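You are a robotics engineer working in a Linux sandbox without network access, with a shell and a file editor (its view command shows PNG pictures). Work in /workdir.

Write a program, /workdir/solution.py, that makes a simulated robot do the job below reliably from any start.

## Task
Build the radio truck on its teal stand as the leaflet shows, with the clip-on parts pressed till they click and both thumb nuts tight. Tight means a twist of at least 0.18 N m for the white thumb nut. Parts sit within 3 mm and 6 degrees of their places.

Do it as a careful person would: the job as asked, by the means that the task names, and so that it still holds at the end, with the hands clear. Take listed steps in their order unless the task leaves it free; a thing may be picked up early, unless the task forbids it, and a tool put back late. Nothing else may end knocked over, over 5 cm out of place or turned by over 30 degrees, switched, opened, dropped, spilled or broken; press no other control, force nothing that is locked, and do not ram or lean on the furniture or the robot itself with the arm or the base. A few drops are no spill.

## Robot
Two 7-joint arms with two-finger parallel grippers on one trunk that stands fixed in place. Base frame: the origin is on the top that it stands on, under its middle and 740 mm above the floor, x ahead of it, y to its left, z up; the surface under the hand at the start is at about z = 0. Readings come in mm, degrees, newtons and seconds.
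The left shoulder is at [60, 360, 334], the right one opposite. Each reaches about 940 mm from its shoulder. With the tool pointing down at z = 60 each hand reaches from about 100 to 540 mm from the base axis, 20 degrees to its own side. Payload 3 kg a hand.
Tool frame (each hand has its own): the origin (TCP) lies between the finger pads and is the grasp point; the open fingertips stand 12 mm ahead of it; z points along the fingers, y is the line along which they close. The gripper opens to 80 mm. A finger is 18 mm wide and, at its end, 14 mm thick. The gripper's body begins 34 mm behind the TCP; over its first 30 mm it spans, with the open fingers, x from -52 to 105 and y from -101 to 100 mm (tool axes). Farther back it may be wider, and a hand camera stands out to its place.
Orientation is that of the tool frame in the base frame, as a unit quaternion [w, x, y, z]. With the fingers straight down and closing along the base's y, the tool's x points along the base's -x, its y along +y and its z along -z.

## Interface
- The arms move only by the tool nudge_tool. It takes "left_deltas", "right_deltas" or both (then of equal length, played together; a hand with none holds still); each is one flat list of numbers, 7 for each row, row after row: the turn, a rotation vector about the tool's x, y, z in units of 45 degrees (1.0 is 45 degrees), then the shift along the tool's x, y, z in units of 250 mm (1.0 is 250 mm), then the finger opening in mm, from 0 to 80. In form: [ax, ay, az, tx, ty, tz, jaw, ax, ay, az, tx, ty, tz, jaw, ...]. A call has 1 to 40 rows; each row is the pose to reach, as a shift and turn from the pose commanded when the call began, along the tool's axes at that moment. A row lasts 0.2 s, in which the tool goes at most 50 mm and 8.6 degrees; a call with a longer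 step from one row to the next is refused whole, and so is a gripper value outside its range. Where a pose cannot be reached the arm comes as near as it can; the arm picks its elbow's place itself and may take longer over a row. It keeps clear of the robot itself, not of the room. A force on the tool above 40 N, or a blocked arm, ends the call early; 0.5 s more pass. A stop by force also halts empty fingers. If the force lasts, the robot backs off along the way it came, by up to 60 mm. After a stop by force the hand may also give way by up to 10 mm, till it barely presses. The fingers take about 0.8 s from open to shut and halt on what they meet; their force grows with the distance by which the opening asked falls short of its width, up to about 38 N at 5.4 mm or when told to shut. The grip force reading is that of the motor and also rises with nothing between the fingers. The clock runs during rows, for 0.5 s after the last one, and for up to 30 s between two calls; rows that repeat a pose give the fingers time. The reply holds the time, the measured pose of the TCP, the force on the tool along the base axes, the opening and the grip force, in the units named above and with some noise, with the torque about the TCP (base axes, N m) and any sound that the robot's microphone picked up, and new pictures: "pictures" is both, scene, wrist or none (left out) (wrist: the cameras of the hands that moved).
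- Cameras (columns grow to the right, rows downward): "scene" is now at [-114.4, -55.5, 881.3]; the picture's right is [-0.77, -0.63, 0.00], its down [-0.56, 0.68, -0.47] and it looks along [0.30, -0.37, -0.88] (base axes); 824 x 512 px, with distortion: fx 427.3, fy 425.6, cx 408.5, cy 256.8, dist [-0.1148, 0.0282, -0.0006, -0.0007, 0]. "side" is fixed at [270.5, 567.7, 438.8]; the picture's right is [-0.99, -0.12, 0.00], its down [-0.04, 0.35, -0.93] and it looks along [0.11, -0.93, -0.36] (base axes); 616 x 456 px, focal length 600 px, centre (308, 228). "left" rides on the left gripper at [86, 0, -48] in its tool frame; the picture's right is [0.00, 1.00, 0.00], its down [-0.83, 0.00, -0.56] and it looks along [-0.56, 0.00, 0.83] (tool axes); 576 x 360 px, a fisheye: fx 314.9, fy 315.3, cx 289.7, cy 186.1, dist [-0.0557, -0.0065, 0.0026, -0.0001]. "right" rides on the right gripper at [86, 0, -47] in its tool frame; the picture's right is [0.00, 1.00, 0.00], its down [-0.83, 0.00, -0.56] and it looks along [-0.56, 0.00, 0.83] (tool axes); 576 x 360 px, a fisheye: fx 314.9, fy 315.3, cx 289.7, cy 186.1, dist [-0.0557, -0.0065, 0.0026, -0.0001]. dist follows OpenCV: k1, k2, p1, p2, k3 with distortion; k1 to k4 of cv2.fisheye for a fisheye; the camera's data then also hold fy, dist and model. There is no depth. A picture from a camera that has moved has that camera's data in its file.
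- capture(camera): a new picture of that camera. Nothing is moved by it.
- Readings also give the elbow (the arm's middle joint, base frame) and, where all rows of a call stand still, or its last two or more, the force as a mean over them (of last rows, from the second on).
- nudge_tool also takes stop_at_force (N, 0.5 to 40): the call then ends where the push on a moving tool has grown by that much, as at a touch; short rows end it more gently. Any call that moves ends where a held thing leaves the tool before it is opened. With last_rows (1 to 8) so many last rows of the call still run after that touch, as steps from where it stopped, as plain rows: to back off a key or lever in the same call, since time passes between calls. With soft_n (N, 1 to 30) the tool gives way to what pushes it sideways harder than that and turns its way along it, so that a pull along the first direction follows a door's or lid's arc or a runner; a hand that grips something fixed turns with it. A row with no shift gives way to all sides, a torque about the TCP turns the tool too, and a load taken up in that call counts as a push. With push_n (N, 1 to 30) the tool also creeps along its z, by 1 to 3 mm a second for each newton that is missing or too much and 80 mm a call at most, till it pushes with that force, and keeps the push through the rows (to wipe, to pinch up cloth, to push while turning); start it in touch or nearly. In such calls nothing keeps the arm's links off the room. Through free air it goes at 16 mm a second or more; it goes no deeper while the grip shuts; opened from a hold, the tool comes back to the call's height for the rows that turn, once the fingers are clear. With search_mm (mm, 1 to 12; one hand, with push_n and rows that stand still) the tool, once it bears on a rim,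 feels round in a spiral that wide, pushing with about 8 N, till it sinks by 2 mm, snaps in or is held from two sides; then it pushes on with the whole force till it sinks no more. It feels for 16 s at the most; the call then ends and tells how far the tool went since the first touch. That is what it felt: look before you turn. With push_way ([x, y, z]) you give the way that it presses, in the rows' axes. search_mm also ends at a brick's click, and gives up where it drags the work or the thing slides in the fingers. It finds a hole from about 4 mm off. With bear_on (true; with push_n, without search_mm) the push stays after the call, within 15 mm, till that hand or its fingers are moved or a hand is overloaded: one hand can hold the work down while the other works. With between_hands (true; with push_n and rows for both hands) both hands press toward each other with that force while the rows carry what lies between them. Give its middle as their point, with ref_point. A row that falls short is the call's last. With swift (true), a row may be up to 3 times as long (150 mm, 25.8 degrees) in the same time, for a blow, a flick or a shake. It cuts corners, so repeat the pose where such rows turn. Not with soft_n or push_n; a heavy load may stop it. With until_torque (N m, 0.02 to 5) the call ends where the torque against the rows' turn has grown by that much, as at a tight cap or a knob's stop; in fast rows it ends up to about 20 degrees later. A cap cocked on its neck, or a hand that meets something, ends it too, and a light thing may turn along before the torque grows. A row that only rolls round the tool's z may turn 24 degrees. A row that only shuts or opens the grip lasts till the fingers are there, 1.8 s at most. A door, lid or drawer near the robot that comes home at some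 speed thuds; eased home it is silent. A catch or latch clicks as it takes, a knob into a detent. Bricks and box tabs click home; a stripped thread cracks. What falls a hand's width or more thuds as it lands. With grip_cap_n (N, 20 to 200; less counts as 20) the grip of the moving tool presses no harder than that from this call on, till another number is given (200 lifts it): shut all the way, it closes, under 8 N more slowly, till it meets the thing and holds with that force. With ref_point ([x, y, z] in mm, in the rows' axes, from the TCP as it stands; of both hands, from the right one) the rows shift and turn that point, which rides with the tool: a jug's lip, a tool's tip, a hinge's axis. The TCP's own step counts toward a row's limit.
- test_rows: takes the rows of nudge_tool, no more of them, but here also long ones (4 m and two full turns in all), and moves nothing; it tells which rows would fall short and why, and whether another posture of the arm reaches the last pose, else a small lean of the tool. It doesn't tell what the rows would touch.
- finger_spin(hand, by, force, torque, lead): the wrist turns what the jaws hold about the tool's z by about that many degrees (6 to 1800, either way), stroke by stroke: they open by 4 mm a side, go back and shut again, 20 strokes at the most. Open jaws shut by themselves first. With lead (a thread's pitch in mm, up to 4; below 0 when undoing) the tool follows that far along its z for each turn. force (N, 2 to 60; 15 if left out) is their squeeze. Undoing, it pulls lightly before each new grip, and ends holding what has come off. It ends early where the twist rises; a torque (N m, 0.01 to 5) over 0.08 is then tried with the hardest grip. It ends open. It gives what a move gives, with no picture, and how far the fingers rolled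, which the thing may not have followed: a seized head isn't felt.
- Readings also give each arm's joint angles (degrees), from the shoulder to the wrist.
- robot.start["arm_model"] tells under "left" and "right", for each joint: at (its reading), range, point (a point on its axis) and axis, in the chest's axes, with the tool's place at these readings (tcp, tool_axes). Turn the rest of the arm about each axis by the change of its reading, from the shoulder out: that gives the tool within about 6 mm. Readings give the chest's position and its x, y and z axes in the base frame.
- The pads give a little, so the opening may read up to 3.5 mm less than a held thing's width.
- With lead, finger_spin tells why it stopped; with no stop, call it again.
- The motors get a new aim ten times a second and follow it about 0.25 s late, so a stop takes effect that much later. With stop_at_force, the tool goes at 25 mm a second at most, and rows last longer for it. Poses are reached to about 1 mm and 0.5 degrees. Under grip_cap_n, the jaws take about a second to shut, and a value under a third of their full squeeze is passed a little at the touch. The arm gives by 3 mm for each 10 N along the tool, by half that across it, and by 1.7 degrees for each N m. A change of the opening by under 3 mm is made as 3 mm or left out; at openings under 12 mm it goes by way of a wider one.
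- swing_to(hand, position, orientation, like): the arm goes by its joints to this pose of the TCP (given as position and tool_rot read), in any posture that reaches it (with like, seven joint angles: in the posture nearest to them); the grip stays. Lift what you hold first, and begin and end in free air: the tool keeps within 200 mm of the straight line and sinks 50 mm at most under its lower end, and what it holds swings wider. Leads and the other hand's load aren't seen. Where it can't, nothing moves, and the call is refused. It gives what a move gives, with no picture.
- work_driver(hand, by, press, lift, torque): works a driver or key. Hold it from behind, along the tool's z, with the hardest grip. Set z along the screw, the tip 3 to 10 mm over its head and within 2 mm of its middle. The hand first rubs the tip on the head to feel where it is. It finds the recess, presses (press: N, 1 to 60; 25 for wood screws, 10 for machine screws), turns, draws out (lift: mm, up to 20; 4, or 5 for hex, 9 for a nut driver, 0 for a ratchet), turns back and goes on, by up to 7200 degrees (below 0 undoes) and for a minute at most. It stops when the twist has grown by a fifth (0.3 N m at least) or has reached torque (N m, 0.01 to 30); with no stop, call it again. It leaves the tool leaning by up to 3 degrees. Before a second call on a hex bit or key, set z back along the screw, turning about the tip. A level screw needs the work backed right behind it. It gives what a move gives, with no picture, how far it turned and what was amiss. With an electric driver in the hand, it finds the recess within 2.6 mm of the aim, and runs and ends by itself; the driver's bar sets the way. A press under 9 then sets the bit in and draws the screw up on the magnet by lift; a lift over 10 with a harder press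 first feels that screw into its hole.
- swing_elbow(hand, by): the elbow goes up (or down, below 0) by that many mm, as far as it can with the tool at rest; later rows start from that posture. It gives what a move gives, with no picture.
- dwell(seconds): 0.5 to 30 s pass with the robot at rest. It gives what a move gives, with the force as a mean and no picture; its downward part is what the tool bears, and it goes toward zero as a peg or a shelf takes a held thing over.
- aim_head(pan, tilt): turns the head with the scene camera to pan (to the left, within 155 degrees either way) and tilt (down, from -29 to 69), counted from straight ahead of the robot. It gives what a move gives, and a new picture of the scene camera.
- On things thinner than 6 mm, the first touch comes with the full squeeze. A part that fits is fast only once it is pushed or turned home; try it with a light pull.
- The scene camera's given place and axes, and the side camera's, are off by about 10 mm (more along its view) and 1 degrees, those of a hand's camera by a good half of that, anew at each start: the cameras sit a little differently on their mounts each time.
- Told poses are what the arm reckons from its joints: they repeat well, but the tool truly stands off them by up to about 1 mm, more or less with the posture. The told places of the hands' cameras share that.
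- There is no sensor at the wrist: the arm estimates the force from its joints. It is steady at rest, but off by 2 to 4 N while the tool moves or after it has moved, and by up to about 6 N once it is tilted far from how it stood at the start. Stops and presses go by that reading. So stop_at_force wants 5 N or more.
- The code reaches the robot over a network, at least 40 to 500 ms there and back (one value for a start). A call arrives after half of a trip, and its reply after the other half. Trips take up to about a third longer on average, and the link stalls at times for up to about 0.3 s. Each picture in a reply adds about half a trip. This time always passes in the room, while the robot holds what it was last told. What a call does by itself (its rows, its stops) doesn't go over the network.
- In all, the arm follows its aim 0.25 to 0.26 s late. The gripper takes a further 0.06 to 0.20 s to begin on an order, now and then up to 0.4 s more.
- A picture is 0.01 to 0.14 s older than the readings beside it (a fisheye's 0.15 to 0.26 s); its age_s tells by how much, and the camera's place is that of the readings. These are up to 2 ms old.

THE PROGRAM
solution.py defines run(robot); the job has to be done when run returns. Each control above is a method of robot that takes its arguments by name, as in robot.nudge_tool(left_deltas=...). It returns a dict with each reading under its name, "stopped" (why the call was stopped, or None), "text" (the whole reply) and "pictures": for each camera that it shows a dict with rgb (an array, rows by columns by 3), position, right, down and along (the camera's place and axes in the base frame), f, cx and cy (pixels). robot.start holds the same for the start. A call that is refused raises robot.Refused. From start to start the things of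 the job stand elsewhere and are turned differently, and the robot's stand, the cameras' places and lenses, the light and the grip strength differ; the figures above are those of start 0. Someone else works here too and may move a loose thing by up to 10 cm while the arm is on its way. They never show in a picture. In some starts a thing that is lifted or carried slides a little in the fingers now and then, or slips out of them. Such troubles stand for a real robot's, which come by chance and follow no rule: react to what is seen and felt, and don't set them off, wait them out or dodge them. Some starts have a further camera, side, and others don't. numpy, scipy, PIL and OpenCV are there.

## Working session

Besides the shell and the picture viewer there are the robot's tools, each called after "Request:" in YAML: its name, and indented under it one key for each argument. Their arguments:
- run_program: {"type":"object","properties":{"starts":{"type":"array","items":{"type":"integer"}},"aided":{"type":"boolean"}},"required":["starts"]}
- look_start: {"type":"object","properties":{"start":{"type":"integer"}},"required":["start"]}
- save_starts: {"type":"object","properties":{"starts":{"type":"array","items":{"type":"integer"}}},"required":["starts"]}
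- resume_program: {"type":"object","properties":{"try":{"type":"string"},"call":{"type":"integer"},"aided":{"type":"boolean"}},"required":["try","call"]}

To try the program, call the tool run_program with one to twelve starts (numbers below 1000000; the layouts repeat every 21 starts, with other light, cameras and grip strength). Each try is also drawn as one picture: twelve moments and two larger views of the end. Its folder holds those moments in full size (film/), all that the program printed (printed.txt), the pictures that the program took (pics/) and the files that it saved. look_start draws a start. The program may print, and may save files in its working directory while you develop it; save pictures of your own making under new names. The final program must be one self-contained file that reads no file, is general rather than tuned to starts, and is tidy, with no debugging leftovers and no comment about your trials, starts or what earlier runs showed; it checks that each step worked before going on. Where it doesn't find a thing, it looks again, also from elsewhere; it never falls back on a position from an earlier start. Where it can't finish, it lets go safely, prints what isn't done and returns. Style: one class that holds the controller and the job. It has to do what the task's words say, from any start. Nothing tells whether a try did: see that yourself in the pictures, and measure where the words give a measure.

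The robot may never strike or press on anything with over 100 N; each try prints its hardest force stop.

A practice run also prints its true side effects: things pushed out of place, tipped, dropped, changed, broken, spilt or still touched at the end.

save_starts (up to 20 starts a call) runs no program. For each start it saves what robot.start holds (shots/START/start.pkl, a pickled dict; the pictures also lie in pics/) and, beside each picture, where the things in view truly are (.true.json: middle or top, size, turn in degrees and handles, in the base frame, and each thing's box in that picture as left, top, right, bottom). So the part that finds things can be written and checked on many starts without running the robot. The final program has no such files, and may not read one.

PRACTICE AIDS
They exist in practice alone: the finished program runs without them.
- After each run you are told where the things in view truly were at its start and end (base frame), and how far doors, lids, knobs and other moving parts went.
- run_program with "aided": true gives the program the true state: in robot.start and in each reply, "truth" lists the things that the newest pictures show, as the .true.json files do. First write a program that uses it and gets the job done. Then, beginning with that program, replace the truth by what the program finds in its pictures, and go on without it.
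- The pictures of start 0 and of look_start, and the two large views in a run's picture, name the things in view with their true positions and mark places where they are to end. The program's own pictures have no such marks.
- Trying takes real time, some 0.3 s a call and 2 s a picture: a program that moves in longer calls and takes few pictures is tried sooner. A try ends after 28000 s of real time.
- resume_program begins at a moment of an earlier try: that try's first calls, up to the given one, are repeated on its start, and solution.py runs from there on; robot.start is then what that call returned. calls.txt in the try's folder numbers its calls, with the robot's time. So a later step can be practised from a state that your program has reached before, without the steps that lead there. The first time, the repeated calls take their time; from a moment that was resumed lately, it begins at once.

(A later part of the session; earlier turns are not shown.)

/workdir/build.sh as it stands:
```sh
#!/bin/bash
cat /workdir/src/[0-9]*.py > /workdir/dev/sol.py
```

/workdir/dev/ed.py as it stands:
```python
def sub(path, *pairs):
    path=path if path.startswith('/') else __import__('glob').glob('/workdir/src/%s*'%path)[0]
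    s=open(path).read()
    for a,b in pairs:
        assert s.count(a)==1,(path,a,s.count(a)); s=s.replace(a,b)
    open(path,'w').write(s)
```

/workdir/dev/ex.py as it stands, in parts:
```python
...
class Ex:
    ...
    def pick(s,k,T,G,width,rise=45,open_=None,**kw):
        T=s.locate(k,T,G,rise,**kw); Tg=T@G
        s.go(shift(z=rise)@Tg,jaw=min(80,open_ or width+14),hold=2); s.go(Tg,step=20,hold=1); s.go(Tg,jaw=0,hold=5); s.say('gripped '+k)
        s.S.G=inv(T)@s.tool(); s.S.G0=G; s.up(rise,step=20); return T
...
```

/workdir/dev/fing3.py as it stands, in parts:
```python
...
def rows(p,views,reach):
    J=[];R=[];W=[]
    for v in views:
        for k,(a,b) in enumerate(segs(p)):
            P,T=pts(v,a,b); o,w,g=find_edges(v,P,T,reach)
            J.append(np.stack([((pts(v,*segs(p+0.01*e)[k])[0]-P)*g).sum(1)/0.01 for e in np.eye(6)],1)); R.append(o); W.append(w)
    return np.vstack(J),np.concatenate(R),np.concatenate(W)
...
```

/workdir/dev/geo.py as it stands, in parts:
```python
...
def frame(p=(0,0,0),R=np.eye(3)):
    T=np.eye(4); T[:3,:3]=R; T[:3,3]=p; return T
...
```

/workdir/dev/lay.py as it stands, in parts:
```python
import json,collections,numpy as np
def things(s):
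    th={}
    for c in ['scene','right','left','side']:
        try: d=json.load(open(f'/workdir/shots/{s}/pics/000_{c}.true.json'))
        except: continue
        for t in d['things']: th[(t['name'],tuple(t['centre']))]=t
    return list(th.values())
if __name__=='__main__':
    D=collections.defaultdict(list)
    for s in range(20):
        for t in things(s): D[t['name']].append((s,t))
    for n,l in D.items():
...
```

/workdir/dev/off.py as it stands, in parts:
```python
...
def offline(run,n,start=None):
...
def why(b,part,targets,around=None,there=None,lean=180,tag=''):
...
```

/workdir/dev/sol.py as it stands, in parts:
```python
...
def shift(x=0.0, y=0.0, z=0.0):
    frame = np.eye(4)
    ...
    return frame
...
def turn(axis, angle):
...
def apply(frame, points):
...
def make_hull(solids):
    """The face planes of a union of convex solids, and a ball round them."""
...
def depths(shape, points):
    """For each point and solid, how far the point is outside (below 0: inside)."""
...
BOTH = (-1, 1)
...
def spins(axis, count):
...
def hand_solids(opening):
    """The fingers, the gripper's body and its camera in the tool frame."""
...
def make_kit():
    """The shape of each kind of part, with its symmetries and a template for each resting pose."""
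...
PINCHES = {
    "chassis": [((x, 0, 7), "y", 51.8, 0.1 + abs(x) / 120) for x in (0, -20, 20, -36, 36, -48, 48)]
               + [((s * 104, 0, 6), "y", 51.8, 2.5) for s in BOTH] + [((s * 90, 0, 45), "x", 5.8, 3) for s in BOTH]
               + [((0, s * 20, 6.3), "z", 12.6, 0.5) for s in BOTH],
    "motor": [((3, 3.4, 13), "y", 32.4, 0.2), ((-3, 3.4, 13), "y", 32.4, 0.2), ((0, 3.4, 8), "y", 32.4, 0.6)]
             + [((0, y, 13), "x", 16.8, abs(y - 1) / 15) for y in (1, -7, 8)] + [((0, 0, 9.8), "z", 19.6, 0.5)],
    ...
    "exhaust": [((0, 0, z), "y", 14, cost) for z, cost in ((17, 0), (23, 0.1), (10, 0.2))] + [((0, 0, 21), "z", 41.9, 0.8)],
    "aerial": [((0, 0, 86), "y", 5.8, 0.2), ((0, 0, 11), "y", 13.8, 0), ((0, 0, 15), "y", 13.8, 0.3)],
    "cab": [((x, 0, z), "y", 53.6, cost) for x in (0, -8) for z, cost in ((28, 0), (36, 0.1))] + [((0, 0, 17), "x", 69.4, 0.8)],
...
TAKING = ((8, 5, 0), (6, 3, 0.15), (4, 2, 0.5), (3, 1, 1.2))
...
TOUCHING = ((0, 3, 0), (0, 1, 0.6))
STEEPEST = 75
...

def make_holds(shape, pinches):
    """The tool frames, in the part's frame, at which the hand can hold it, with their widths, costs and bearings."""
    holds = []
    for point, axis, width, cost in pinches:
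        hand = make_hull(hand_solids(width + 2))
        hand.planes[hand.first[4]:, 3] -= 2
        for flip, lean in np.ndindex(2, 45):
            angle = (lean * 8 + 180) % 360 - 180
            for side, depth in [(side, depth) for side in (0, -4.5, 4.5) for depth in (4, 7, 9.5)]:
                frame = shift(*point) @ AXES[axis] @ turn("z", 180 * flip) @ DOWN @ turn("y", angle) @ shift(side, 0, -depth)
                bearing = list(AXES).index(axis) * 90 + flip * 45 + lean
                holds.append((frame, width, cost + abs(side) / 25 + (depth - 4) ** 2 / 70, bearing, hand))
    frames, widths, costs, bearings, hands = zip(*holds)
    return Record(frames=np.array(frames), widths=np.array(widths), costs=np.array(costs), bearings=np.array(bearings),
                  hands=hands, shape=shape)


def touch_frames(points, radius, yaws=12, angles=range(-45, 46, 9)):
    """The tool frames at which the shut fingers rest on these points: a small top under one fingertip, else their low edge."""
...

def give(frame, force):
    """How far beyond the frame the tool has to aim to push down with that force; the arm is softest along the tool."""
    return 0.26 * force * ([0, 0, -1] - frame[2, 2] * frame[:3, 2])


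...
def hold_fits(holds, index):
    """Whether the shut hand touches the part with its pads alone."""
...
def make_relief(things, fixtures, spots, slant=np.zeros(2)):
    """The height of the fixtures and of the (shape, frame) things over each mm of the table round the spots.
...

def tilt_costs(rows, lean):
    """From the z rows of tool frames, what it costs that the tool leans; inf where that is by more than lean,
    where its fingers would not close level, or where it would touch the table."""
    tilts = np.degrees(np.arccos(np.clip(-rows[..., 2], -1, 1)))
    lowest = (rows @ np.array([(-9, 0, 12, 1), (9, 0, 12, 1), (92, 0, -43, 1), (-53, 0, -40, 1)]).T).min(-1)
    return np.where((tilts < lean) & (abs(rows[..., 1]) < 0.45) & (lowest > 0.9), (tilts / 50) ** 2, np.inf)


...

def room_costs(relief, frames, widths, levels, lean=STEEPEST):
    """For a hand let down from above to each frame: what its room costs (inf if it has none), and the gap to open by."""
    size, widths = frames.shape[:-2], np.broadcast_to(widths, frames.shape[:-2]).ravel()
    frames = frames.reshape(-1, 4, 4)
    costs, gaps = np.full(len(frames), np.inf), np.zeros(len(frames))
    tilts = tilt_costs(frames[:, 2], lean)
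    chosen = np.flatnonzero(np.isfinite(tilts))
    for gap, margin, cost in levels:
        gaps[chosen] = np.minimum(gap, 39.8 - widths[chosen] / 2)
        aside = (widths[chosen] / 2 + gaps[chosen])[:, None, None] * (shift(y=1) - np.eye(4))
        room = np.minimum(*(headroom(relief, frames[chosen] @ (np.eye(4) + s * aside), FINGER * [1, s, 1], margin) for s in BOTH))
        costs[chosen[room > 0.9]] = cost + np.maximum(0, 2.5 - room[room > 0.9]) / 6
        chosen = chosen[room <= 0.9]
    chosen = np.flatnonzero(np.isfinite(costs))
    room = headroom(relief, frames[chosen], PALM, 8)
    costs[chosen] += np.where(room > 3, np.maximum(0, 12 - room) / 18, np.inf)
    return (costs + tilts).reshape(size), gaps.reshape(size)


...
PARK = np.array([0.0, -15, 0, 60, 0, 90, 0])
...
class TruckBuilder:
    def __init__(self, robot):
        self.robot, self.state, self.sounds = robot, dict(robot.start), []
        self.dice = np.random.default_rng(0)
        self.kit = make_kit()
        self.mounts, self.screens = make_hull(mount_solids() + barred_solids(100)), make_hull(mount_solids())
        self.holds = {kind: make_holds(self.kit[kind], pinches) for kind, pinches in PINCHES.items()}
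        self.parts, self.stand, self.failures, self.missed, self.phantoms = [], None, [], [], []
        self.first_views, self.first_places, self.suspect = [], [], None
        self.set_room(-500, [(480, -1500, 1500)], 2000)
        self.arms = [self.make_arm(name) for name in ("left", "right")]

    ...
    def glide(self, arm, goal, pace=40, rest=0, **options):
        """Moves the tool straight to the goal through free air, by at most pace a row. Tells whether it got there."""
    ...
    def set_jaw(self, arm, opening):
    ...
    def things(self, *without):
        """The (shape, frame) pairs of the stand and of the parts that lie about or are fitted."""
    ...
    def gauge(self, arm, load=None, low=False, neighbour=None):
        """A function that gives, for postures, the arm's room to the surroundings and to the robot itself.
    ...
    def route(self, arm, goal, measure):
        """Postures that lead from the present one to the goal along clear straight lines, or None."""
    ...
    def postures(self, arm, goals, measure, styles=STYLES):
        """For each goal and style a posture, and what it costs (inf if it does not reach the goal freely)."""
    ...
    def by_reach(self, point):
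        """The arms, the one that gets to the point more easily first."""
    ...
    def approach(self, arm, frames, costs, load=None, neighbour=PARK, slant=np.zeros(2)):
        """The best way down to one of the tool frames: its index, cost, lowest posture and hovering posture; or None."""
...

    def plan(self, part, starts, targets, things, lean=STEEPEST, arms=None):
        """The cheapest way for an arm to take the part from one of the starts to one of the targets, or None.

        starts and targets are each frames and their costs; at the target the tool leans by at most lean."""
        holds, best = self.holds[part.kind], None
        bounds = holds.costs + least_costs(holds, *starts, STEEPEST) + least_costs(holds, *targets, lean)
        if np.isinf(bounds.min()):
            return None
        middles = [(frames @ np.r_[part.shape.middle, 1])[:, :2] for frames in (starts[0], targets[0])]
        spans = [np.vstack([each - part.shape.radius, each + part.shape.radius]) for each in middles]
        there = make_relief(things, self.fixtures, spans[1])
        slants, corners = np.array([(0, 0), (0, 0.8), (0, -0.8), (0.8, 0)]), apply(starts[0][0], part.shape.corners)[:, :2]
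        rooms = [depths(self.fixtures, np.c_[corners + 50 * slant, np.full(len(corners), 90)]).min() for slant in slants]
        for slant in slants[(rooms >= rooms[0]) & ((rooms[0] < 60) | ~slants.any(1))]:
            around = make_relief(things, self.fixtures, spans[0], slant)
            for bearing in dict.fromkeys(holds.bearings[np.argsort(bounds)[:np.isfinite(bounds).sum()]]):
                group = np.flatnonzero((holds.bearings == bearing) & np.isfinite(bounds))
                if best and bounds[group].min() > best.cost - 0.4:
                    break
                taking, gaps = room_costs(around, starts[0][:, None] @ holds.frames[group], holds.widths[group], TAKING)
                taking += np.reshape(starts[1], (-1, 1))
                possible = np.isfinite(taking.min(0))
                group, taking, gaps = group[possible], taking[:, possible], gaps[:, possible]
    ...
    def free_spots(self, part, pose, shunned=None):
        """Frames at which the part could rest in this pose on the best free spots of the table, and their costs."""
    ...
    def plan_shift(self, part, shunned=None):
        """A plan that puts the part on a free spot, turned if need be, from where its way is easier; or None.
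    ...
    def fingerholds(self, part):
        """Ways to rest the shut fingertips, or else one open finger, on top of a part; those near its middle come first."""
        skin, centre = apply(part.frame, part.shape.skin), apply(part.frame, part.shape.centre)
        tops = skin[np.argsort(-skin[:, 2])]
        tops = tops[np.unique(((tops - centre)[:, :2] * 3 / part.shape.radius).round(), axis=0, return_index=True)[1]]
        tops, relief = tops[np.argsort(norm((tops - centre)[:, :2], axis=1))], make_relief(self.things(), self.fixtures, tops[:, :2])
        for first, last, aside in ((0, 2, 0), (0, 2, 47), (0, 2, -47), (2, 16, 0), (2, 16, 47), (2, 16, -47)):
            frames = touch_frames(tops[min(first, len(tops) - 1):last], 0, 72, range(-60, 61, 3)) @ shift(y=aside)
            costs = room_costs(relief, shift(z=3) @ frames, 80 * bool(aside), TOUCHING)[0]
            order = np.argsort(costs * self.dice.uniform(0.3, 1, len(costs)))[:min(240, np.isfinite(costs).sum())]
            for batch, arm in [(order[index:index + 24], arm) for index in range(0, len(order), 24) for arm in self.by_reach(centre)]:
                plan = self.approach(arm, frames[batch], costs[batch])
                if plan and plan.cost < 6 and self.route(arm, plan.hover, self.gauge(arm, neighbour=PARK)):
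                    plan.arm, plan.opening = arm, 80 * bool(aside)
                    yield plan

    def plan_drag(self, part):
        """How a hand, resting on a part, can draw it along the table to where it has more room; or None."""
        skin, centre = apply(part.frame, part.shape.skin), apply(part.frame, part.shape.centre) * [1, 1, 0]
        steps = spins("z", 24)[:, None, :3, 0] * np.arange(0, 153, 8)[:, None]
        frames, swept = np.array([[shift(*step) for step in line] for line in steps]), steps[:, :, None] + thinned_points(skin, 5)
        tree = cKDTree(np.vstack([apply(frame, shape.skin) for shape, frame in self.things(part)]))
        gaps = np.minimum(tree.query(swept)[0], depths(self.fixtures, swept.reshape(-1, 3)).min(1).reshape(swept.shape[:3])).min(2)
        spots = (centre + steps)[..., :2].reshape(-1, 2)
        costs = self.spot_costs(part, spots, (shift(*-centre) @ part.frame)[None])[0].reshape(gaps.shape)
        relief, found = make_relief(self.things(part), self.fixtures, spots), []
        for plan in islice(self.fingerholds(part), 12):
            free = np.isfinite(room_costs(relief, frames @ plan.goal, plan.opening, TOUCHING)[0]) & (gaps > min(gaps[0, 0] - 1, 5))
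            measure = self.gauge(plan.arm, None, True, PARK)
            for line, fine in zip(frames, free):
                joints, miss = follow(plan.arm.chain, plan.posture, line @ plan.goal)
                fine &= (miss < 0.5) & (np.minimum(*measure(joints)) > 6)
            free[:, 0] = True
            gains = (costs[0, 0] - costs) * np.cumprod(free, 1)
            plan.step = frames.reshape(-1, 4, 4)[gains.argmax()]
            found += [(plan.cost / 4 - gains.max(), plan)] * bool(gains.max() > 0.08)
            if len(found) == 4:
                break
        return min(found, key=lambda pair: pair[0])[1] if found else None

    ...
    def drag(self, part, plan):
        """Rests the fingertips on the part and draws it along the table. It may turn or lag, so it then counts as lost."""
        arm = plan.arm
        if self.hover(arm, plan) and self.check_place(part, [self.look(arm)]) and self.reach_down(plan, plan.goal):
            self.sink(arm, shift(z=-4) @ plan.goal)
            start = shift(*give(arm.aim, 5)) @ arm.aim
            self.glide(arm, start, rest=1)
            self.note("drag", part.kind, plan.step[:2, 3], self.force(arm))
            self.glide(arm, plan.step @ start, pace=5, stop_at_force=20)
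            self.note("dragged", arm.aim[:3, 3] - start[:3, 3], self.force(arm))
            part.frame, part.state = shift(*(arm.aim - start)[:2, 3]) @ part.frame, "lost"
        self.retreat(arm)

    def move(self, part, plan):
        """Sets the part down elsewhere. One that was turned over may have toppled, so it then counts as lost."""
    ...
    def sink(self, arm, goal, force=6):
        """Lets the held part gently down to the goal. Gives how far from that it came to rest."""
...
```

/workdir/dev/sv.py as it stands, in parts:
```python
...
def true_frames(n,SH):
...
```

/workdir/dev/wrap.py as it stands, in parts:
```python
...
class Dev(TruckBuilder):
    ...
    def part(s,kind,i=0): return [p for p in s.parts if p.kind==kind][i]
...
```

```bash
cd /workdir/dev; cat t_all.py; ls ../runs/070_start73/*.pkl | tr '\n' ' ' | sed 's/..\/runs\/070_start73\///g'; cat > t_b.py <<'E'
from off import *
import time
b=offline('070_start73',597); p=[q for q in b.parts if q.kind=='nut' and q.frame[0,3]<100][0]; print(p.frame[:3,3], p.step)
fr,c=b.free_spots(p,p.shape.templates[0].pose); why(b,p,fr,tag='spots')
skin, centre = apply(p.frame, p.shape.skin), apply(p.frame, p.shape.centre)
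relief=make_relief(b.things(), b.fixtures, centre[None,:2]); top=centre*[1,1,0]+[0,0,13.8]
for aside in (0,47,-47):
    frames = touch_frames(top, 0, 72, range(-60, 61, 3)) @ shift(y=aside)
    costs = room_costs(relief, shift(z=3) @ frames, 80 * bool(aside), TOUCHING)[0]; ok=np.flatnonzero(np.isfinite(costs)); print(aside,len(ok))
    for a in b.arms:
        j,e=b.postures(a,frames[ok],b.gauge(a,None,True,PARK)); g=np.isfinite(e).any(1); print(a.name,g.sum())
        for i in ok[g][::max(1,g.sum()//6)]:
            pl=b.approach(a,frames[i][None],costs[i][None]); print('  ',frames[i][:3,2].round(2),frames[i][:3,0].round(2),pl and (round(pl.cost,2),pl.posture.round(),bool(b.route(a,pl.hover,b.gauge(a,neighbour=PARK)))))
E
../py t_b.py | cut -c1-200 | head -50; cat ../src/40_kin.py
```

```text
from wrap import *
from sv import true_frames
from fake import Fake
import sys
def setup(n):
    b=Dev(Fake(n)); b.loud=True; b.quiet=('shift',); b.save=lambda:0; st=pickle.load(open(f'/workdir/dev/stock/stock{n}.pkl','rb')); b.set_stand(st[0]); b.set_room(*st[1])
    for a in b.arms: b.robot.q[a.name]=PARK.copy()
    b.state.update(b.robot.reply()); TF=true_frames(n,b.kit)
    for (kind,carrier,place),(f,state) in zip(STEPS,st[2]):
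        if state=='lost': f=[T for k,T in TF if k==kind][0]
        b.parts.append(Record(kind=kind,shape=b.kit[kind],carrier=next(p for p in b.parts+[b.stand] if p.kind==carrier),seat=shift(*place),state='loose',step=len(b.parts),home=False,frame=f,tries=0,views=[]))
    b.out=[]
    def move(p,pl): b.out.append('>%s:%s%.1f/%.1f'%(p.kind[:4],pl.arm.name[0],pl.cost,pl.after)+('' if abs(pl.rest[2,:3]@p.frame[2,:3])>0.95 and pl.rest[2,2]*p.frame[2,2]>-0.5 else str(pl.rest[2,:3].round().astype(int)).replace(' ',''))); p.frame=pl.rest
    b.move=move
    def drag(p,pl): b.out.append('DRAG:%s:%s%.1f%s'%(p.kind[:4],pl.arm.name[0],pl.cost,pl.step[:2,3].round())); p.frame=pl.step@p.frame
    b.drag=drag
    return b
def drop(b,p,rng,pose,lo,hi,gap):
    p.state='lost'
    while p.state=='lost':
        T=shift(rng.uniform(lo[0],hi[0]),b.stand.frame[1,3]+rng.uniform(lo[1],hi[1]))@turn('z',rng.uniform(0,360))@p.shape.templates[pose].pose; P=apply(T,p.shape.skin[::3])
        if min(cdist(P,apply(f,s.skin[::5])).min() for s,f in b.things())>gap and depths(b.mounts,P).min()>gap and depths(b.easel,P).min()>0 and P[:,1].min()>b.wall: p.frame,p.state=T,'loose'
def fit_all(b,parts):
    for p in parts: p.frame,p.state,p.home=b.seat_frame(p),'fitted',True
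def sim(n):
    b=setup(n); out=b.out; t0=time.time()
    b.clear_site(); out.append('(%.0fs)'%(time.time()-t0))
    for p in b.parts:
        t=time.time(); b.choose_twin(p); pl=b.ready(p)
        if not pl or pl.cost>2.6 or time.time()-t>25: out.append('%s=%s'%(p.kind[:5].upper(),'%s%.1f'%(pl.arm.name[0],pl.cost) if pl else 'XX')+('(%.0fs)'%(time.time()-t) if time.time()-t>25 else ''))
        if not pl: pickle.dump([(q.frame,q.state) for q in b.parts],open(f'/tmp/fail{n}_{p.step}.pkl','wb'))
        fit_all(b,[p])
    import resource
    print(n,b.stand.frame[:2,3],'%.0fs'%(time.time()-t0),'%dMB'%(resource.getrusage(0).ru_maxrss//1000),' '.join(out),flush=True)
if __name__=='__main__':
  for n in map(int,sys.argv[1:]): sim(n)
state110.pkl state129.pkl state145.pkl state162.pkl state178.pkl state194.pkl state245.pkl state281.pkl state304.pkl state349.pkl state379.pkl state410.pkl state459.pkl state491.pkl state527.pkl state564.pkl state597.pkl state599.pkl state87.pkl views.pkl [  15.91 -258.04    0.21] 11
spots nut [  16. -258.    0.] n 60 take 0 leave 60 all 0  left pick 0 place 20 right pick 0 place 20
0 0

# ---------------------------------------------------------------- arm kinematics

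DOWN = np.diag([-1.0, 1.0, -1.0, 1.0])
STYLES = ((0, 0), (-35, 0), (35, 0), (-70, 0), (70, 0), (20, 145), (-20, -145), (45, 100), (-45, -100),
          (100, -140), (-100, 140))


def make_chain(start, hand):
    model = start["arm_model"][hand]
    axes, chest = np.array(start["chest axes"], float).T, np.array(start["chest position"], float)
    tool = shift(*(axes @ model["tcp"] + chest))
    tool[:3, :3] = Rotation.from_matrix(axes @ np.array(model["tool_axes"]).T).as_matrix()
    ways = unit(np.array(model["axis"]) @ axes.T)
    cross = np.array([np.cross(np.eye(3), way) for way in ways])
    return Record(at=np.array(model["at"]), limits=np.array(model["range"], float), axes=ways, tool=tool,
                  points=np.array(model["point"]) @ axes.T + chest, cross=cross, square=cross @ cross)


def links(chain, joints):
    """For each posture, how each link has moved from the model's posture."""
    angles = np.radians(np.atleast_2d(joints) - chain.at)[:, :, None, None]
    turns = np.eye(3) + np.sin(angles) * chain.cross + (1 - np.cos(angles)) * chain.square
    frames = np.zeros(turns.shape[:2] + (4, 4))
    frames[..., :3, :3], frames[..., 3, 3] = turns, 1
    frames[..., :3, 3] = chain.points - (turns @ chain.points[:, :, None])[..., 0]
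    for joint in range(1, 7):
        frames[:, joint] = frames[:, joint - 1] @ frames[:, joint]
    return frames


def tool_of(chain, joints):
    return links(chain, joints)[:, 6] @ chain.tool


def solve(chain, goals, joints, like=None, rounds=30, margin=3):
    """Joint angles for each goal from those given, drawn toward a posture if asked, and the miss in mm."""
    goals = np.reshape(goals, (-1, 4, 4))
    joints = np.array(np.broadcast_to(joints, (len(goals), 7)), float)
    for left in range(rounds, 0, -1):
        frames = links(chain, joints)
        tools = frames[:, 6] @ chain.tool
        ways = (frames[..., :3, :3] @ chain.axes[:, :, None])[..., 0]
        points = (frames[..., :3, :3] @ chain.points[:, :, None])[..., 0] + frames[..., :3, 3]
        slopes = np.concatenate([np.cross(ways, tools[:, None, :3, 3] - points) / 300, ways], 2)
        turns = Rotation.from_matrix(goals[:, :3, :3] @ tools[:, :3, :3].transpose(0, 2, 1)).as_rotvec()
        error = np.c_[(goals[:, :3, 3] - tools[:, :3, 3]) / 300, turns]
        pull = np.zeros_like(joints)
        if like is not None and left > 8:
            pull = np.radians(like - joints) * [0.06, 0.06, 0.6, 0.06, 0.09, 0.06, 0.02]
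        normal = slopes.transpose(0, 2, 1) @ slopes + (0.02 if left > 8 else 1e-4) * np.eye(6)
        rest = error - (pull[:, None] @ slopes)[:, 0]
        step = pull + (slopes @ np.linalg.solve(normal, rest[..., None]))[..., 0]
        step *= np.minimum(1, 0.5 / (abs(step).max(1) + 1e-9))[:, None]
        joints = np.clip(joints + np.degrees(step), chain.limits[:, 0] + margin, chain.limits[:, 1] - margin)
    return joints, 300 * norm(error, axis=1)


def seed_postures(chain, goals, styles):
    """For each goal and style (the elbow's swing, and the wrist's roll), a posture that is near the goal."""
    goals, (elbows, rolls) = np.repeat(goals, len(styles), 0), np.tile(styles, (len(goals), 1)).T
    wrist = goals[:, :3, 3] - 207 * goals[:, :3, 2] - chain.points[1]
    bearing = np.degrees(np.arctan2(wrist[:, 1], wrist[:, 0]))
    x, y = goals[:, :3, 0], goals[:, :3, 1]
    heading = np.degrees(np.arctan2(-x[:, 1] - y[:, 0], y[:, 1] - x[:, 0]))
    joints = np.where(rolls[:, None] == 0, [0.0, 10, 0, 125, 0, 40, 0], [0.0, 14, 0, 155, 0, -10, 0])
    joints[:, 0], joints[:, 2], joints[:, 4] = chain.axes[0, 2] * bearing - 0.8 * elbows, elbows, rolls
    joints[:, 6] = (chain.axes[0, 2] * (bearing - heading) - rolls + 225) % 360 - 225
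    return joints


def strain(distance):
    """Roughly how awkward it is for an arm to work this far from its shoulder's axis."""
    return np.maximum(0, 330 - distance) / 80 + np.maximum(0, distance - 660) / 70


def arm_balls(chain):
    """Balls that cover the arm in the model's posture: link, centre and radius."""
    _, shoulder, upper, elbow, _, wrist, flange = chain.points
    fore = chain.axes[4] * np.sign(chain.axes[4] @ (wrist - elbow))
    side, up = chain.axes[5] * chain.axes[0, 2], -chain.tool[:3, 2]
    knuckle = flange + 107 * up
    balls = [(0, shoulder + s * 68 * chain.axes[1], 62) for s in BOTH]
    balls += [(1, shoulder + share * (upper - shoulder), 62) for share in (0.3, 0.6)] + [(2, upper, 62)]
    balls += [(2, elbow + s * 62 * chain.axes[3], 60) for s in BOTH]
    balls += [(3, wrist - back * fore, 62) for back in (370, 300, 235)]
    balls += [(4, wrist - back * fore + out * side, radius)
              for back, out, radius in ((175, 30, 52), (135, 78, 42), (68, 80, 42), (0, 80, 50))]
    balls += [(5, wrist + 15 * side, 58), (5, knuckle + 38 * up, 50), (5, knuckle - 15 * up, 54)]
    hand = [(0, 0, -155, 50), (0, 0, -118, 50), (92, 0, -64, 27), (55, 0, -80, 18), (-40, 0, -62, 24)]
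    hand += [(0, y, z, radius) for y in (-80, -40, 0, 40, 80) for z, radius in ((-54, 25), (-80, 31))]
    hand += [(0, y, -10, 24) for y in (-42, -14, 14, 42)]
    balls += [(6, apply(chain.tool, ball[:3]), ball[3]) for ball in hand]
    link, centre, radius = map(np.array, zip(*balls))
    return Record(link=link, centre=centre, radius=radius.astype(float))


def ball_centres(chain, balls, joints):
    frames = links(chain, joints)[:, np.minimum(balls.link, 6)]
    return (frames[..., :3, :3] @ balls.centre[:, :, None])[..., 0] + frames[..., :3, 3]


def between(start, end, shares):
    """Frames along the straight way from one frame to another."""
    step = untwist(inv(start) @ end)
    return np.array([start @ twist(step * share) for share in shares])


def follow(chain, joints, frames):
    """The postures that the arm takes along these frames when it moves its joints least, and its misses."""
    postures, misses = [], []
    for frame in frames:
        joints, miss = solve(chain, frame, joints, rounds=4)
        postures.append(joints[0])
        misses.append(miss[0])
    return np.array(postures), np.array(misses)



def cover(points, size=24):
    """Centres and radii of balls that cover the points."""
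    cells = np.unique(np.floor(points / size), axis=0, return_inverse=True)[1].ravel()
    groups = [points[cells == cell] for cell in range(cells.max() + 1)]
    centres = np.array([(group.min(0) + group.max(0)) / 2 for group in groups])
    return centres, np.array([norm(group - centre, axis=1).max() for group, centre in zip(groups, centres)])Traceback (most recent call last):
  File "/workdir/dev/t_b.py", line 11, in <module>
    j,e=b.postures(a,frames[ok],b.gauge(a,None,True,PARK)); g=np.isfinite(e).any(1); print(a.name,g.sum())
        ~~~~~~~~~~^^^^^^^^^^^^^^^^^^^^^^^^^^^^^^^^^^^^^^^^
  File "/workdir/dev/sol.py", line 1623, in postures
    return joints.reshape(len(goals), -1, 7), costs.reshape(len(goals), -1)
           ~~~~~~~~~~~~~~^^^^^^^^^^^^^^^^^^^
ValueError: cannot reshape array of size 0 into shape (0,newaxis,7)
```

```bash
cd /workdir/dev; sed -i 's/for aside in (0,47,-47):/for aside in (47,-47):/' t_b.py; ../py t_b.py | cut -c1-200 | head -50; cat > t_b2.py <<'E'
from wrap import *
from sv import true_frames
kit=make_kit()
for n in range(20):
    out=[]
    for k,T in true_frames(n,kit):
        m=apply(T,kit[k].middle); r=min(norm(m[:2]-[60,s*360]) for s in BOTH)
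        if r<190 or norm(m[:2]-[20,0])<130: out.append('%s(%d,%d)r%d'%(k,*m[:2],min(r,999)))
    print(n,*out)
E
../py t_b2.py | cut -c1-200
```

```text
[  15.91 -258.04    0.21] 11
spots nut [  16. -258.    0.] n 60 take 0 leave 60 all 0  left pick 0 place 20 right pick 0 place 20
47 0
0 nut(200,-397)r144
1 chassis(195,-251)r173 roll bar(219,302)r169
2 chassis(126,-189)r183
3 motor(87,35)r326 nut(113,-71)r293
4 plain axle(115,-195)r173 nut(178,-295)r134
5 bumper(114,-198)r170 nut(214,-366)r154 roll bar(119,-77)r289
6 nut(99,-521)r165 nut(178,-265)r151
7 chassis(221,-369)r161 spare wheel(230,279)r188 nut(78,113)r247
8 chassis(230,-303)r179 nut(164,-286)r127 nut(73,-109)r251
9 chassis(205,-317)r151 plain axle(120,11)r354 nut(23,-123)r239
10 chassis(247,-359)r187 geared axle(119,196)r174 receiver(125,-32)r334 nut(16,-257)r112
11 chassis(224,-277)r183 nut(121,-62)r304 nut(132,-3)r364
12 chassis(240,-313)r186 bull bar(82,-176)r185 nut(134,18)r349
13 chassis(231,-329)r173 receiver(64,-210)r150 seat(133,-242)r138
14 chassis(207,-367)r147
15 chassis(235,-394)r178 motor(92,189)r173
16 chassis(238,-389)r180 receiver(153,-275)r125 bumper(94,-213)r150 bull bar(156,-521)r187
17 exhaust(104,-10)r352
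18 geared axle(165,223)r172
19 chassis(101,-175)r189 exhaust(194,263)r165Traceback (most recent call last):
  File "/workdir/dev/t_b.py", line 11, in <module>
    j,e=b.postures(a,frames[ok],b.gauge(a,None,True,PARK)); g=np.isfinite(e).any(1); print(a.name,g.sum())
        ~~~~~~~~~~^^^^^^^^^^^^^^^^^^^^^^^^^^^^^^^^^^^^^^^^
  File "/workdir/dev/sol.py", line 1623, in postures
    return joints.reshape(len(goals), -1, 7), costs.reshape(len(goals), -1)
           ~~~~~~~~~~~~~~^^^^^^^^^^^^^^^^^^^
ValueError: cannot reshape array of size 0 into shape (0,newaxis,7)
```

```bash
cd /workdir/dev; cat > e1.py <<'E'
from ed import sub
sub('45_',
('''"aerial": [((0, 0, 86), "y", 5.8, 0.2),''','''"aerial": [((0, 0, 86), "y", 5.8, 3),'''),
('''def make_holds(shape, pinches):
    """The tool frames, in the part's frame, at which the hand can hold it, with their widths, costs and bearings."""
    holds = []
    for point, axis, width, cost in pinches:
        hand = make_hull(hand_solids(width + 2))
        hand.planes[hand.first[4]:, 3] -= 2
''','''def make_holds(kind, shape):
    """The tool frames, in the part's frame, at which the hand can hold it, with their widths, costs and bearings."""
    holds = []
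    for point, axis, width, cost in PINCHES[kind]:
        hand = make_hull(hand_solids(width + 2))
        hand.planes[hand.first[4]:, 3] -= 7 if kind == "aerial" else 2
'''),
('''def tilt_costs(rows, lean):
    """From the z rows of tool frames, what it costs that the tool leans; inf where that is by more than lean,
    where its fingers would not close level, or where it would touch the table."""''','''def tilt_costs(rows, lean, skew=0.45):
    """From the z rows of tool frames, what it costs that the tool leans; inf where that is by more than lean,
    where its fingers would close along a slope steeper than skew, or where it would touch the table."""'''),
('(abs(rows[..., 1]) < 0.45)','(abs(rows[..., 1]) < skew)'),
('def room_costs(relief, frames, widths, levels, lean=STEEPEST):','def room_costs(relief, frames, widths, levels, lean=STEEPEST, skew=0.45):'),
('tilts = tilt_costs(frames[:, 2], lean)','tilts = tilt_costs(frames[:, 2], lean, skew)'),
)
sub('50_',('{kind: make_holds(self.kit[kind], pinches) for kind, pinches in PINCHES.items()}','{kind: make_holds(kind, self.kit[kind]) for kind in PINCHES}'))
sub('60_',
('around = make_relief(things, self.fixtures, spans[0], slant)','around = make_relief(things + [(part.shape, starts[0][0])] * bool(slant.any()), self.fixtures, spans[0], slant)'),
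('''        """Ways to rest the shut fingertips, or else one open finger, on top of a part; those near its middle come first."""
        skin, centre = apply(part.frame, part.shape.skin), apply(part.frame, part.shape.centre)
        tops = skin[np.argsort(-skin[:, 2])]
        tops = tops[np.unique(((tops - centre)[:, :2] * 3 / part.shape.radius).round(), axis=0, return_index=True)[1]]
        tops, relief = tops[np.argsort(norm((tops - centre)[:, :2], axis=1))], make_relief(self.things(), self.fixtures, tops[:, :2])
        for first, last, aside in ((0, 2, 0), (0, 2, 47), (0, 2, -47), (2, 16, 0), (2, 16, 47), (2, 16, -47)):
            frames = touch_frames(tops[min(first, len(tops) - 1):last], 0, 72, range(-60, 61, 3)) @ shift(y=aside)
            costs = room_costs(relief, shift(z=3) @ frames, 80 * bool(aside), TOUCHING)[0]
            order = np.argsort(costs * self.dice.uniform(0.3, 1, len(costs)))[:min(240, np.isfinite(costs).sum())]
            for batch, arm in [(order[index:index + 24], arm) for index in range(0, len(order), 24) for arm in self.by_reach(centre)]:
                plan = self.approach(arm, frames[batch], costs[batch])
                if plan and plan.cost < 6 and self.route(arm, plan.hover, self.gauge(arm, neighbour=PARK)):
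                    plan.arm, plan.opening = arm, 80 * bool(aside)
                    yield plan
''','''        """Ways to get some purchase on a part, the surest first: by pinching it anyhow, or by resting fingertips on it."""
        skin, centre = apply(part.frame, part.shape.skin), apply(part.frame, part.shape.centre)
        relief = make_relief(self.things(), self.fixtures, skin[:, :2])
        for frames, widths, levels in loose_holds(skin, centre, part.shape.radius):
            costs, gaps = room_costs(relief, shift(z=3 * (levels is TOUCHING)) @ frames, widths, levels, skew=1)
            order = np.argsort(costs * self.dice.uniform(0.3, 1, len(costs)))[:min(240, np.isfinite(costs).sum())]
            for batch, arm in [(order[index:index + 24], arm) for index in range(0, len(order), 24) for arm in self.by_reach(centre)]:
                plan = self.approach(arm, frames[batch], costs[batch])
                if plan and plan.cost < 6 and self.route(arm, plan.hover, self.gauge(arm, neighbour=PARK)):
                    plan.arm, plan.opening, plan.pinches = arm, (widths + 2 * gaps)[batch[plan.index]], levels is TAKING
                    yield plan
'''),
('''"""How a hand, resting on a part, can draw it''','''"""How a hand can draw a part that it can't pick up'''),
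('''room_costs(relief, frames @ plan.goal, plan.opening, TOUCHING)[0]) & (gaps''','''room_costs(relief, frames @ plan.goal, plan.opening, TOUCHING, skew=1)[0]) & (gaps'''),
)
sub('45_',('''def give(frame, force):''','''def loose_holds(skin, centre, radius):
    """Sets of tool frames for dragging a part, with the widths between the fingers and the room that these need:
    round it from any side, then on a low top near its middle with the shut fingers or with one open finger."""
    frames = touch_frames(centre * [1, 1, 0] + [0, 0, 3], 0, 36, range(-40, 41, 8))
    yield frames, 2 * abs(frames[:, :3, 1] @ (skin - centre).T).max(1), TAKING
    tops = skin[np.argsort(-skin[:, 2])]
    tops = tops[np.unique(((tops - centre)[:, :2] * 3 / radius).round(), axis=0, return_index=True)[1]]
    tops = tops[np.argsort(norm((tops - centre)[:, :2], axis=1) + 0.6 * tops[:, 2])]
    for points in (tops[:2], tops[-min(len(tops), 1):] if len(tops) < 3 else tops[2:16]):
        frames = touch_frames(points, 0, 72, range(-60, 61, 3))
        yield frames, 0, TOUCHING
        for (aside, roll), s in product(((47, 0), (53, 24), (53, 38)), BOTH):
            yield frames @ shift(z=12) @ turn("x", -s * roll) @ shift(0, s * aside, -12), 80, TOUCHING


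def give(frame, force):'''),
('for points in (tops[:2], tops[-min(len(tops), 1):] if len(tops) < 3 else tops[2:16]):','for points in (tops[:2], tops[1:16]):'))
sub('70_',
('''        """Rests the fingertips on the part and draws it along the table. It may turn or lag, so it then counts as lost."""''',
'''        """Pinches the part or rests on it, and draws it along the table. It may turn or lag, so it then counts as lost."""'''),
('''            self.sink(arm, shift(z=-4) @ plan.goal)
            start = shift(*give(arm.aim, 5)) @ arm.aim
            self.glide(arm, start, rest=1)
''','''            self.sink(arm, shift(z=0 if plan.pinches else -4) @ plan.goal)
            start = shift(*give(arm.aim, 0 if plan.pinches else 5)) @ arm.aim
            arm.jaw = 0 if plan.pinches else arm.jaw
            self.glide(arm, start, rest=1)
'''),
('''            part.frame, part.state = shift(*(arm.aim - start)[:2, 3]) @ part.frame, "lost"
''','''            part.frame, part.state = shift(*(arm.aim - start)[:2, 3]) @ part.frame, "lost"
            if plan.pinches:
                self.set_jaw(arm, plan.opening)
'''))
E
../py e1.py; cd ..; ./build.sh; cd dev; cat > t_b.py <<'E'
from off import *
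import time
for run,n,k in (('070_start73',597,'nut'),('070_start58',1299,'seat'),('070_start58',663,'bull bar')):
    b=offline(run,n); p=min([q for q in b.parts if q.kind==k],key=lambda q:q.frame[0,3]); t=time.time()
    pl=b.plan_shift(p); print(k,'shift',pl and (pl.cost,pl.pick.slant,pl.pick.goal[:3,1].round(2)),'%.0fs'%(time.time()-t))
    pl=b.plan_drag(p); print(k,p.frame[:3,3].round(),pl and (pl.arm.name,round(pl.cost,2),pl.pinches,pl.opening,pl.step[:2,3].round(),pl.goal[:3,2].round(2),pl.goal[:3,1].round(2),pl.posture.round()),'%.0fs'%(time.time()-t))
E
../py t_b.py | cut -c1-300 | head
```

```text
nut shift None 5s
nut [  16. -258.    0.] ('left', np.float64(2.39), False, np.float64(79.6), array([147.,  39.]), array([ 0.45, -0.5 , -0.74]), array([0.89, 0.32, 0.33]), array([  65.,   38.,   29.,  121., -109.,   43.,  106.])) 98s
seat shift None 5s
seat [ 451. -286.    1.] ('right', np.float64(0.74), False, np.float64(0.0), array([ -39., -147.]), array([-0.04,  0.04, -1.  ]), array([-0.71, -0.71,  0.  ]), array([   9.,   19.,    3.,  153.,    9.,    9., -132.])) 12s
bull bar shift None 24s
bull bar [ 138. -531.    8.] ('right', np.float64(1.26), True, np.float64(79.6), array([  4., -15.]), array([-0.49,  0.41, -0.77]), array([0.64, 0.77, 0.  ]), array([-55.,  16.,  -2., 164., -16.,  40.,  -1.])) 37s
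```

```bash
cd /workdir/dev; cat > e1.py <<'E'
from ed import sub
sub('60_',
('''        slants, corners = np.array([(0, 0), (0, 0.8), (0, -0.8), (0.8, 0)]), apply(starts[0][0], part.shape.corners)[:, :2]
        rooms = [depths(self.fixtures, np.c_[corners + 50 * slant, np.full(len(corners), 90)]).min() for slant in slants]
        for slant in slants[(rooms >= rooms[0]) & ((rooms[0] < 60) | ~slants.any(1))]:
''','''        for slant in self.slants(apply(starts[0][0], part.shape.corners)[:, :2]):
'''),
('''    def plan(self, part, starts,''','''    def slants(self, corners):
        """The ways by which to lift a part (mm aside for each mm up): straight up, and away from a fixture that is near."""
        slants = np.vstack([(0, 0), 0.8 * spins("z", 12)[:, :2, 0]])
        rooms = np.array([depths(self.fixtures, np.c_[corners + 50 * slant, np.full(len(corners), 90)]).min() for slant in slants])
        return [slants[0]] + [slants[index] for index in np.argsort(-rooms)[:5] if rooms[0] < min(60, rooms[index])]

    def plan(self, part, starts,'''))
E
../py e1.py; cd ..; ./build.sh; cd dev; cat > t_b.py <<'E'
from off import *
import time
for run,n,k in (('070_start58',128,'seat'),('070_start58',1299,'seat'),('070_start58',663,'bull bar')):
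    b=offline(run,n); p=min([q for q in b.parts if q.kind==k],key=lambda q:q.frame[0,3]); t=time.time()
    print(np.round(b.slants(apply(p.frame,p.shape.corners)[:,:2]),2).tolist())
    pl=b.plan_shift(p); print(k,'shift',pl and (pl.cost,pl.pick.slant,pl.pick.goal[:3,1].round(2)),'%.0fs'%(time.time()-t))
    pl=b.plan_drag(p); print(k,p.frame[:3,3].round(),pl and (pl.arm.name,round(pl.cost,2),pl.pinches,pl.opening,pl.step[:2,3].round(),pl.goal[:3,3].round(),pl.goal[:3,2].round(2),pl.goal[:3,1].round(2),pl.posture.round()),'%.0fs'%(time.time()-t))
E
../py t_b.py | cut -c1-300 | head
```

```text
[[0.0, 0.0]]
seat shift None 5s
seat [ 462. -284.   -0.] ('right', np.float64(0.0), True, np.float64(57.46987761870273), array([ -33., -124.]), array([ 464., -286.,   15.]), array([ 0.,  0., -1.]), array([-0.34,  0.94,  0.  ]), array([ 10.,  23.,   0., 151.,   0.,   6., -10.])) 8s
[[0.0, 0.0]]
seat shift None 6s
seat [ 451. -286.    1.] ('right', np.float64(0.74), False, np.float64(0.0), array([ -39., -147.]), array([ 446., -279.,   25.]), array([-0.04,  0.04, -1.  ]), array([-0.71, -0.71,  0.  ]), array([   9.,   19.,    3.,  153.,    9.,    9., -132.])) 13s
[[0.0, 0.0], [0.69, -0.4], [-0.0, -0.8], [0.4, -0.69], [-0.4, -0.69], [0.8, 0.0]]
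bull bar shift None 29s
bull bar [ 138. -531.    8.] ('right', np.float64(1.26), True, np.float64(79.6), array([  4., -15.]), array([ 145., -528.,   18.]), array([-0.49,  0.41, -0.77]), array([0.64, 0.77, 0.  ]), array([-55.,  16.,  -2., 164., -16.,  40.,  -1.])) 42s
```

```bash
cd /workdir/dev; cat > t_b.py <<'E'
from off import *
import time
b=offline('070_start58',663); p=b.part('bull bar'); h=b.holds[p.kind]; F=p.frame@h.frames; th=b.things(p)
print([(q.kind,q.frame[:2,3].round()) for q in b.parts if q.state=='loose' and norm(q.frame[:2,3]-p.frame[:2,3])<200], b.wall)
for sl in b.slants(apply(p.frame,p.shape.corners)[:,:2]):
  for own in (0,1):
    R=make_relief(th+[(p.shape,p.frame)]*own,b.fixtures,p.frame[None,:2,3],sl); t,g=room_costs(R,F,h.widths,TAKING); ok=[i for i in np.flatnonzero(np.isfinite(t)) if hold_fits(h,i)]
    res=[(i,b.approach(b.arms[1],F[i][None],t[i][None],(p.shape,inv(h.frames[i])),slant=sl)) for i in ok[::3]]; res=[(i,r) for i,r in res if r]
    print(sl.round(1),own,len(ok),len(res),[(F[i][:3,2].round(1).tolist(),F[i][:3,1].round(1).tolist(),h.widths[i]) for i,r in res[:1]])
E
../py t_b.py | cut -c1-300 | head -20
```

```text
[('bull bar', array([ 138., -531.]))] -737.3202697328948
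[0. 0.] 0 111 5 [([-0.3, 0.5, -0.8], [0.9, 0.5, 0.0], np.float64(37.8))]
[0. 0.] 1 111 5 [([-0.3, 0.5, -0.8], [0.9, 0.5, 0.0], np.float64(37.8))]
[ 0.7 -0.4] 0 11 0 []
[ 0.7 -0.4] 1 0 0 []
[-0.  -0.8] 0 0 0 []
[-0.  -0.8] 1 0 0 []
[ 0.4 -0.7] 0 0 0 []
[ 0.4 -0.7] 1 0 0 []
[-0.4 -0.7] 0 0 0 []
[-0.4 -0.7] 1 0 0 []
[0.8 0. ] 0 109 9 [([-0.2, 0.4, -0.9], [0.9, 0.5, 0.0], np.float64(37.8))]
[0.8 0. ] 1 0 0 []
```

```bash
cd /workdir/dev; cat > e1.py <<'E'
from ed import sub
sub('45_',
('+ 400 * slant, np.full(size.prod(), 400)]','+ 220 * slant, np.full(size.prod(), 220)]'),
('np.maximum(400 - enter, 0)','np.maximum(220 - enter, 0)'))
E
../py e1.py; ../build.sh; ../py t_b.py | cut -c1-200 | head -20;  cat > t_b3.py <<'E'
from off import *
import time
b=offline('070_start58',663); p=b.part('bull bar'); h=b.holds[p.kind]; F=p.frame@h.frames; th=b.things(p)
R=make_relief(th,b.fixtures,p.frame[None,:2,3]); t,g=room_costs(R,F,h.widths,TAKING); ok=[i for i in np.flatnonzero(np.isfinite(t)) if hold_fits(h,i)]
for i in ok:
    r=b.approach(b.arms[1],F[i][None],t[i][None],(p.shape,inv(h.frames[i])))
    if r: print(h.bearings[i],round(h.costs[i]+t[i],2),round(r.cost,2),F[i][:3,3].round(),F[i][:3,2].round(2),r.posture.round(), [ (round(h.costs[j]+t[j],2)) for j in ok if h.bearings[j]==h.bearings[i]])
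pl=b.plan_shift(p); print(pl and (pl.cost,pl.pick.slant))
E
../py t_b3.py | cut -c1-250 | head -20
```

```text
[('bull bar', array([ 138., -531.]))] -737.3202697328948
[0. 0.] 0 111 5 [([-0.3, 0.5, -0.8], [0.9, 0.5, 0.0], np.float64(37.8))]
[0. 0.] 1 111 5 [([-0.3, 0.5, -0.8], [0.9, 0.5, 0.0], np.float64(37.8))]
[ 0.7 -0.4] 0 97 0 []
[ 0.7 -0.4] 1 4 0 []
[-0.  -0.8] 0 23 0 []
[-0.  -0.8] 1 15 0 []
[ 0.4 -0.7] 0 36 0 []
[ 0.4 -0.7] 1 36 0 []
[-0.4 -0.7] 0 37 0 []
[-0.4 -0.7] 1 7 0 []
[0.8 0. ] 0 109 9 [([-0.2, 0.4, -0.9], [0.9, 0.5, 0.0], np.float64(37.8))]
[0.8 0. ] 1 0 0 []
195 1.27 1.72 [ 158. -529.   25.] [-0.23  0.44 -0.87] [  8.  22. -54. 167.  41.  39. -27.] [np.float64(0.96), np.float64(1.09), np.float64(1.39), np.float64(1.14), np.float64(1.27), np.float64(1.57), np.float64(1.14), np.float64(1.27), np.float64(1.5
195 1.57 1.7 [ 159. -530.   27.] [-0.23  0.44 -0.87] [  8.  21. -55. 167.  40.  39. -26.] [np.float64(0.96), np.float64(1.09), np.float64(1.39), np.float64(1.14), np.float64(1.27), np.float64(1.57), np.float64(1.14), np.float64(1.27), np.float64(1.57
196 1.18 1.0 [ 156. -524.   24.] [-0.28  0.55 -0.79] [-61.  13.   0. 165.   2.  40.   0.] [np.float64(1.18), np.float64(1.31), np.float64(1.61), np.float64(1.36), np.float64(1.49), np.float64(1.79), np.float64(1.36), np.float64(1.49), np.float64(1.79
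196 1.31 1.04 [ 157. -526.   27.] [-0.28  0.55 -0.79] [-61.  13.   0. 165.   2.  41.   0.] [np.float64(1.18), np.float64(1.31), np.float64(1.61), np.float64(1.36), np.float64(1.49), np.float64(1.79), np.float64(1.36), np.float64(1.49), np.float64(1.7
196 1.61 1.07 [ 157. -527.   29.] [-0.28  0.55 -0.79] [-61.  12.   0. 164.   2.  41.   0.] [np.float64(1.18), np.float64(1.31), np.float64(1.61), np.float64(1.36), np.float64(1.49), np.float64(1.79), np.float64(1.36), np.float64(1.49), np.float64(1.7
196 1.36 1.05 [ 157. -527.   22.] [-0.28  0.55 -0.79] [-61.  14.   0. 164.   2.  40.   0.] [np.float64(1.18), np.float64(1.31), np.float64(1.61), np.float64(1.36), np.float64(1.49), np.float64(1.79), np.float64(1.36), np.float64(1.49), np.float64(1.7
196 1.49 1.09 [ 158. -529.   24.] [-0.28  0.55 -0.79] [-61.  14.   0. 164.   2.  40.   0.] [np.float64(1.18), np.float64(1.31), np.float64(1.61), np.float64(1.36), np.float64(1.49), np.float64(1.79), np.float64(1.36), np.float64(1.49), np.float64(1.7
196 1.79 1.13 [ 159. -530.   26.] [-0.28  0.55 -0.79] [-61.  13.   0. 164.   2.  41.   0.] [np.float64(1.18), np.float64(1.31), np.float64(1.61), np.float64(1.36), np.float64(1.49), np.float64(1.79), np.float64(1.36), np.float64(1.49), np.float64(1.7
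196 1.36 1.1 [ 154. -521.   27.] [-0.28  0.55 -0.79] [-61.  12.   0. 166.   2.  40.   0.] [np.float64(1.18), np.float64(1.31), np.float64(1.61), np.float64(1.36), np.float64(1.49), np.float64(1.79), np.float64(1.36), np.float64(1.49), np.float64(1.79
196 1.49 1.03 [ 155. -523.   29.] [-0.28  0.55 -0.79] [-61.  12.   0. 165.   2.  41.   0.] [np.float64(1.18), np.float64(1.31), np.float64(1.61), np.float64(1.36), np.float64(1.49), np.float64(1.79), np.float64(1.36), np.float64(1.49), np.float64(1.7
196 1.79 1.02 [ 156. -524.   31.] [-0.28  0.55 -0.79] [-61.  11.   0. 165.   2.  41.   0.] [np.float64(1.18), np.float64(1.31), np.float64(1.61), np.float64(1.36), np.float64(1.49), np.float64(1.79), np.float64(1.36), np.float64(1.49), np.float64(1.7
254 1.71 1.45 [ 157. -526.   27.] [-0.28  0.55 -0.79] [ -61.   13.    0.  165.    2.   41. -180.] [np.float64(1.71), np.float64(1.91), np.float64(1.74), np.float64(1.74), np.float64(1.93), np.float64(2.24)]
254 1.91 1.37 [ 157. -527.   29.] [-0.28  0.55 -0.79] [ -61.   12.    0.  164.    2.   41. -180.] [np.float64(1.71), np.float64(1.91), np.float64(1.74), np.float64(1.74), np.float64(1.93), np.float64(2.24)]
254 1.74 1.4 [ 154. -521.   27.] [-0.28  0.55 -0.79] [ -61.   12.    0.  166.    2.   40. -180.] [np.float64(1.71), np.float64(1.91), np.float64(1.74), np.float64(1.74), np.float64(1.93), np.float64(2.24)]
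254 1.74 1.26 [ 155. -523.   29.] [-0.28  0.55 -0.79] [ -61.   12.    0.  165.    2.   41. -180.] [np.float64(1.71), np.float64(1.91), np.float64(1.74), np.float64(1.74), np.float64(1.93), np.float64(2.24)]
254 1.93 1.16 [ 156. -524.   31.] [-0.28  0.55 -0.79] [ -61.   11.    0.  165.    2.   41. -180.] [np.float64(1.71), np.float64(1.91), np.float64(1.74), np.float64(1.74), np.float64(1.93), np.float64(2.24)]
254 2.24 1.58 [ 159. -530.   26.] [-0.28  0.55 -0.79] [ -61.   13.    0.  164.    2.   41. -180.] [np.float64(1.71), np.float64(1.91), np.float64(1.74), np.float64(1.74), np.float64(1.93), np.float64(2.24)]
None
```

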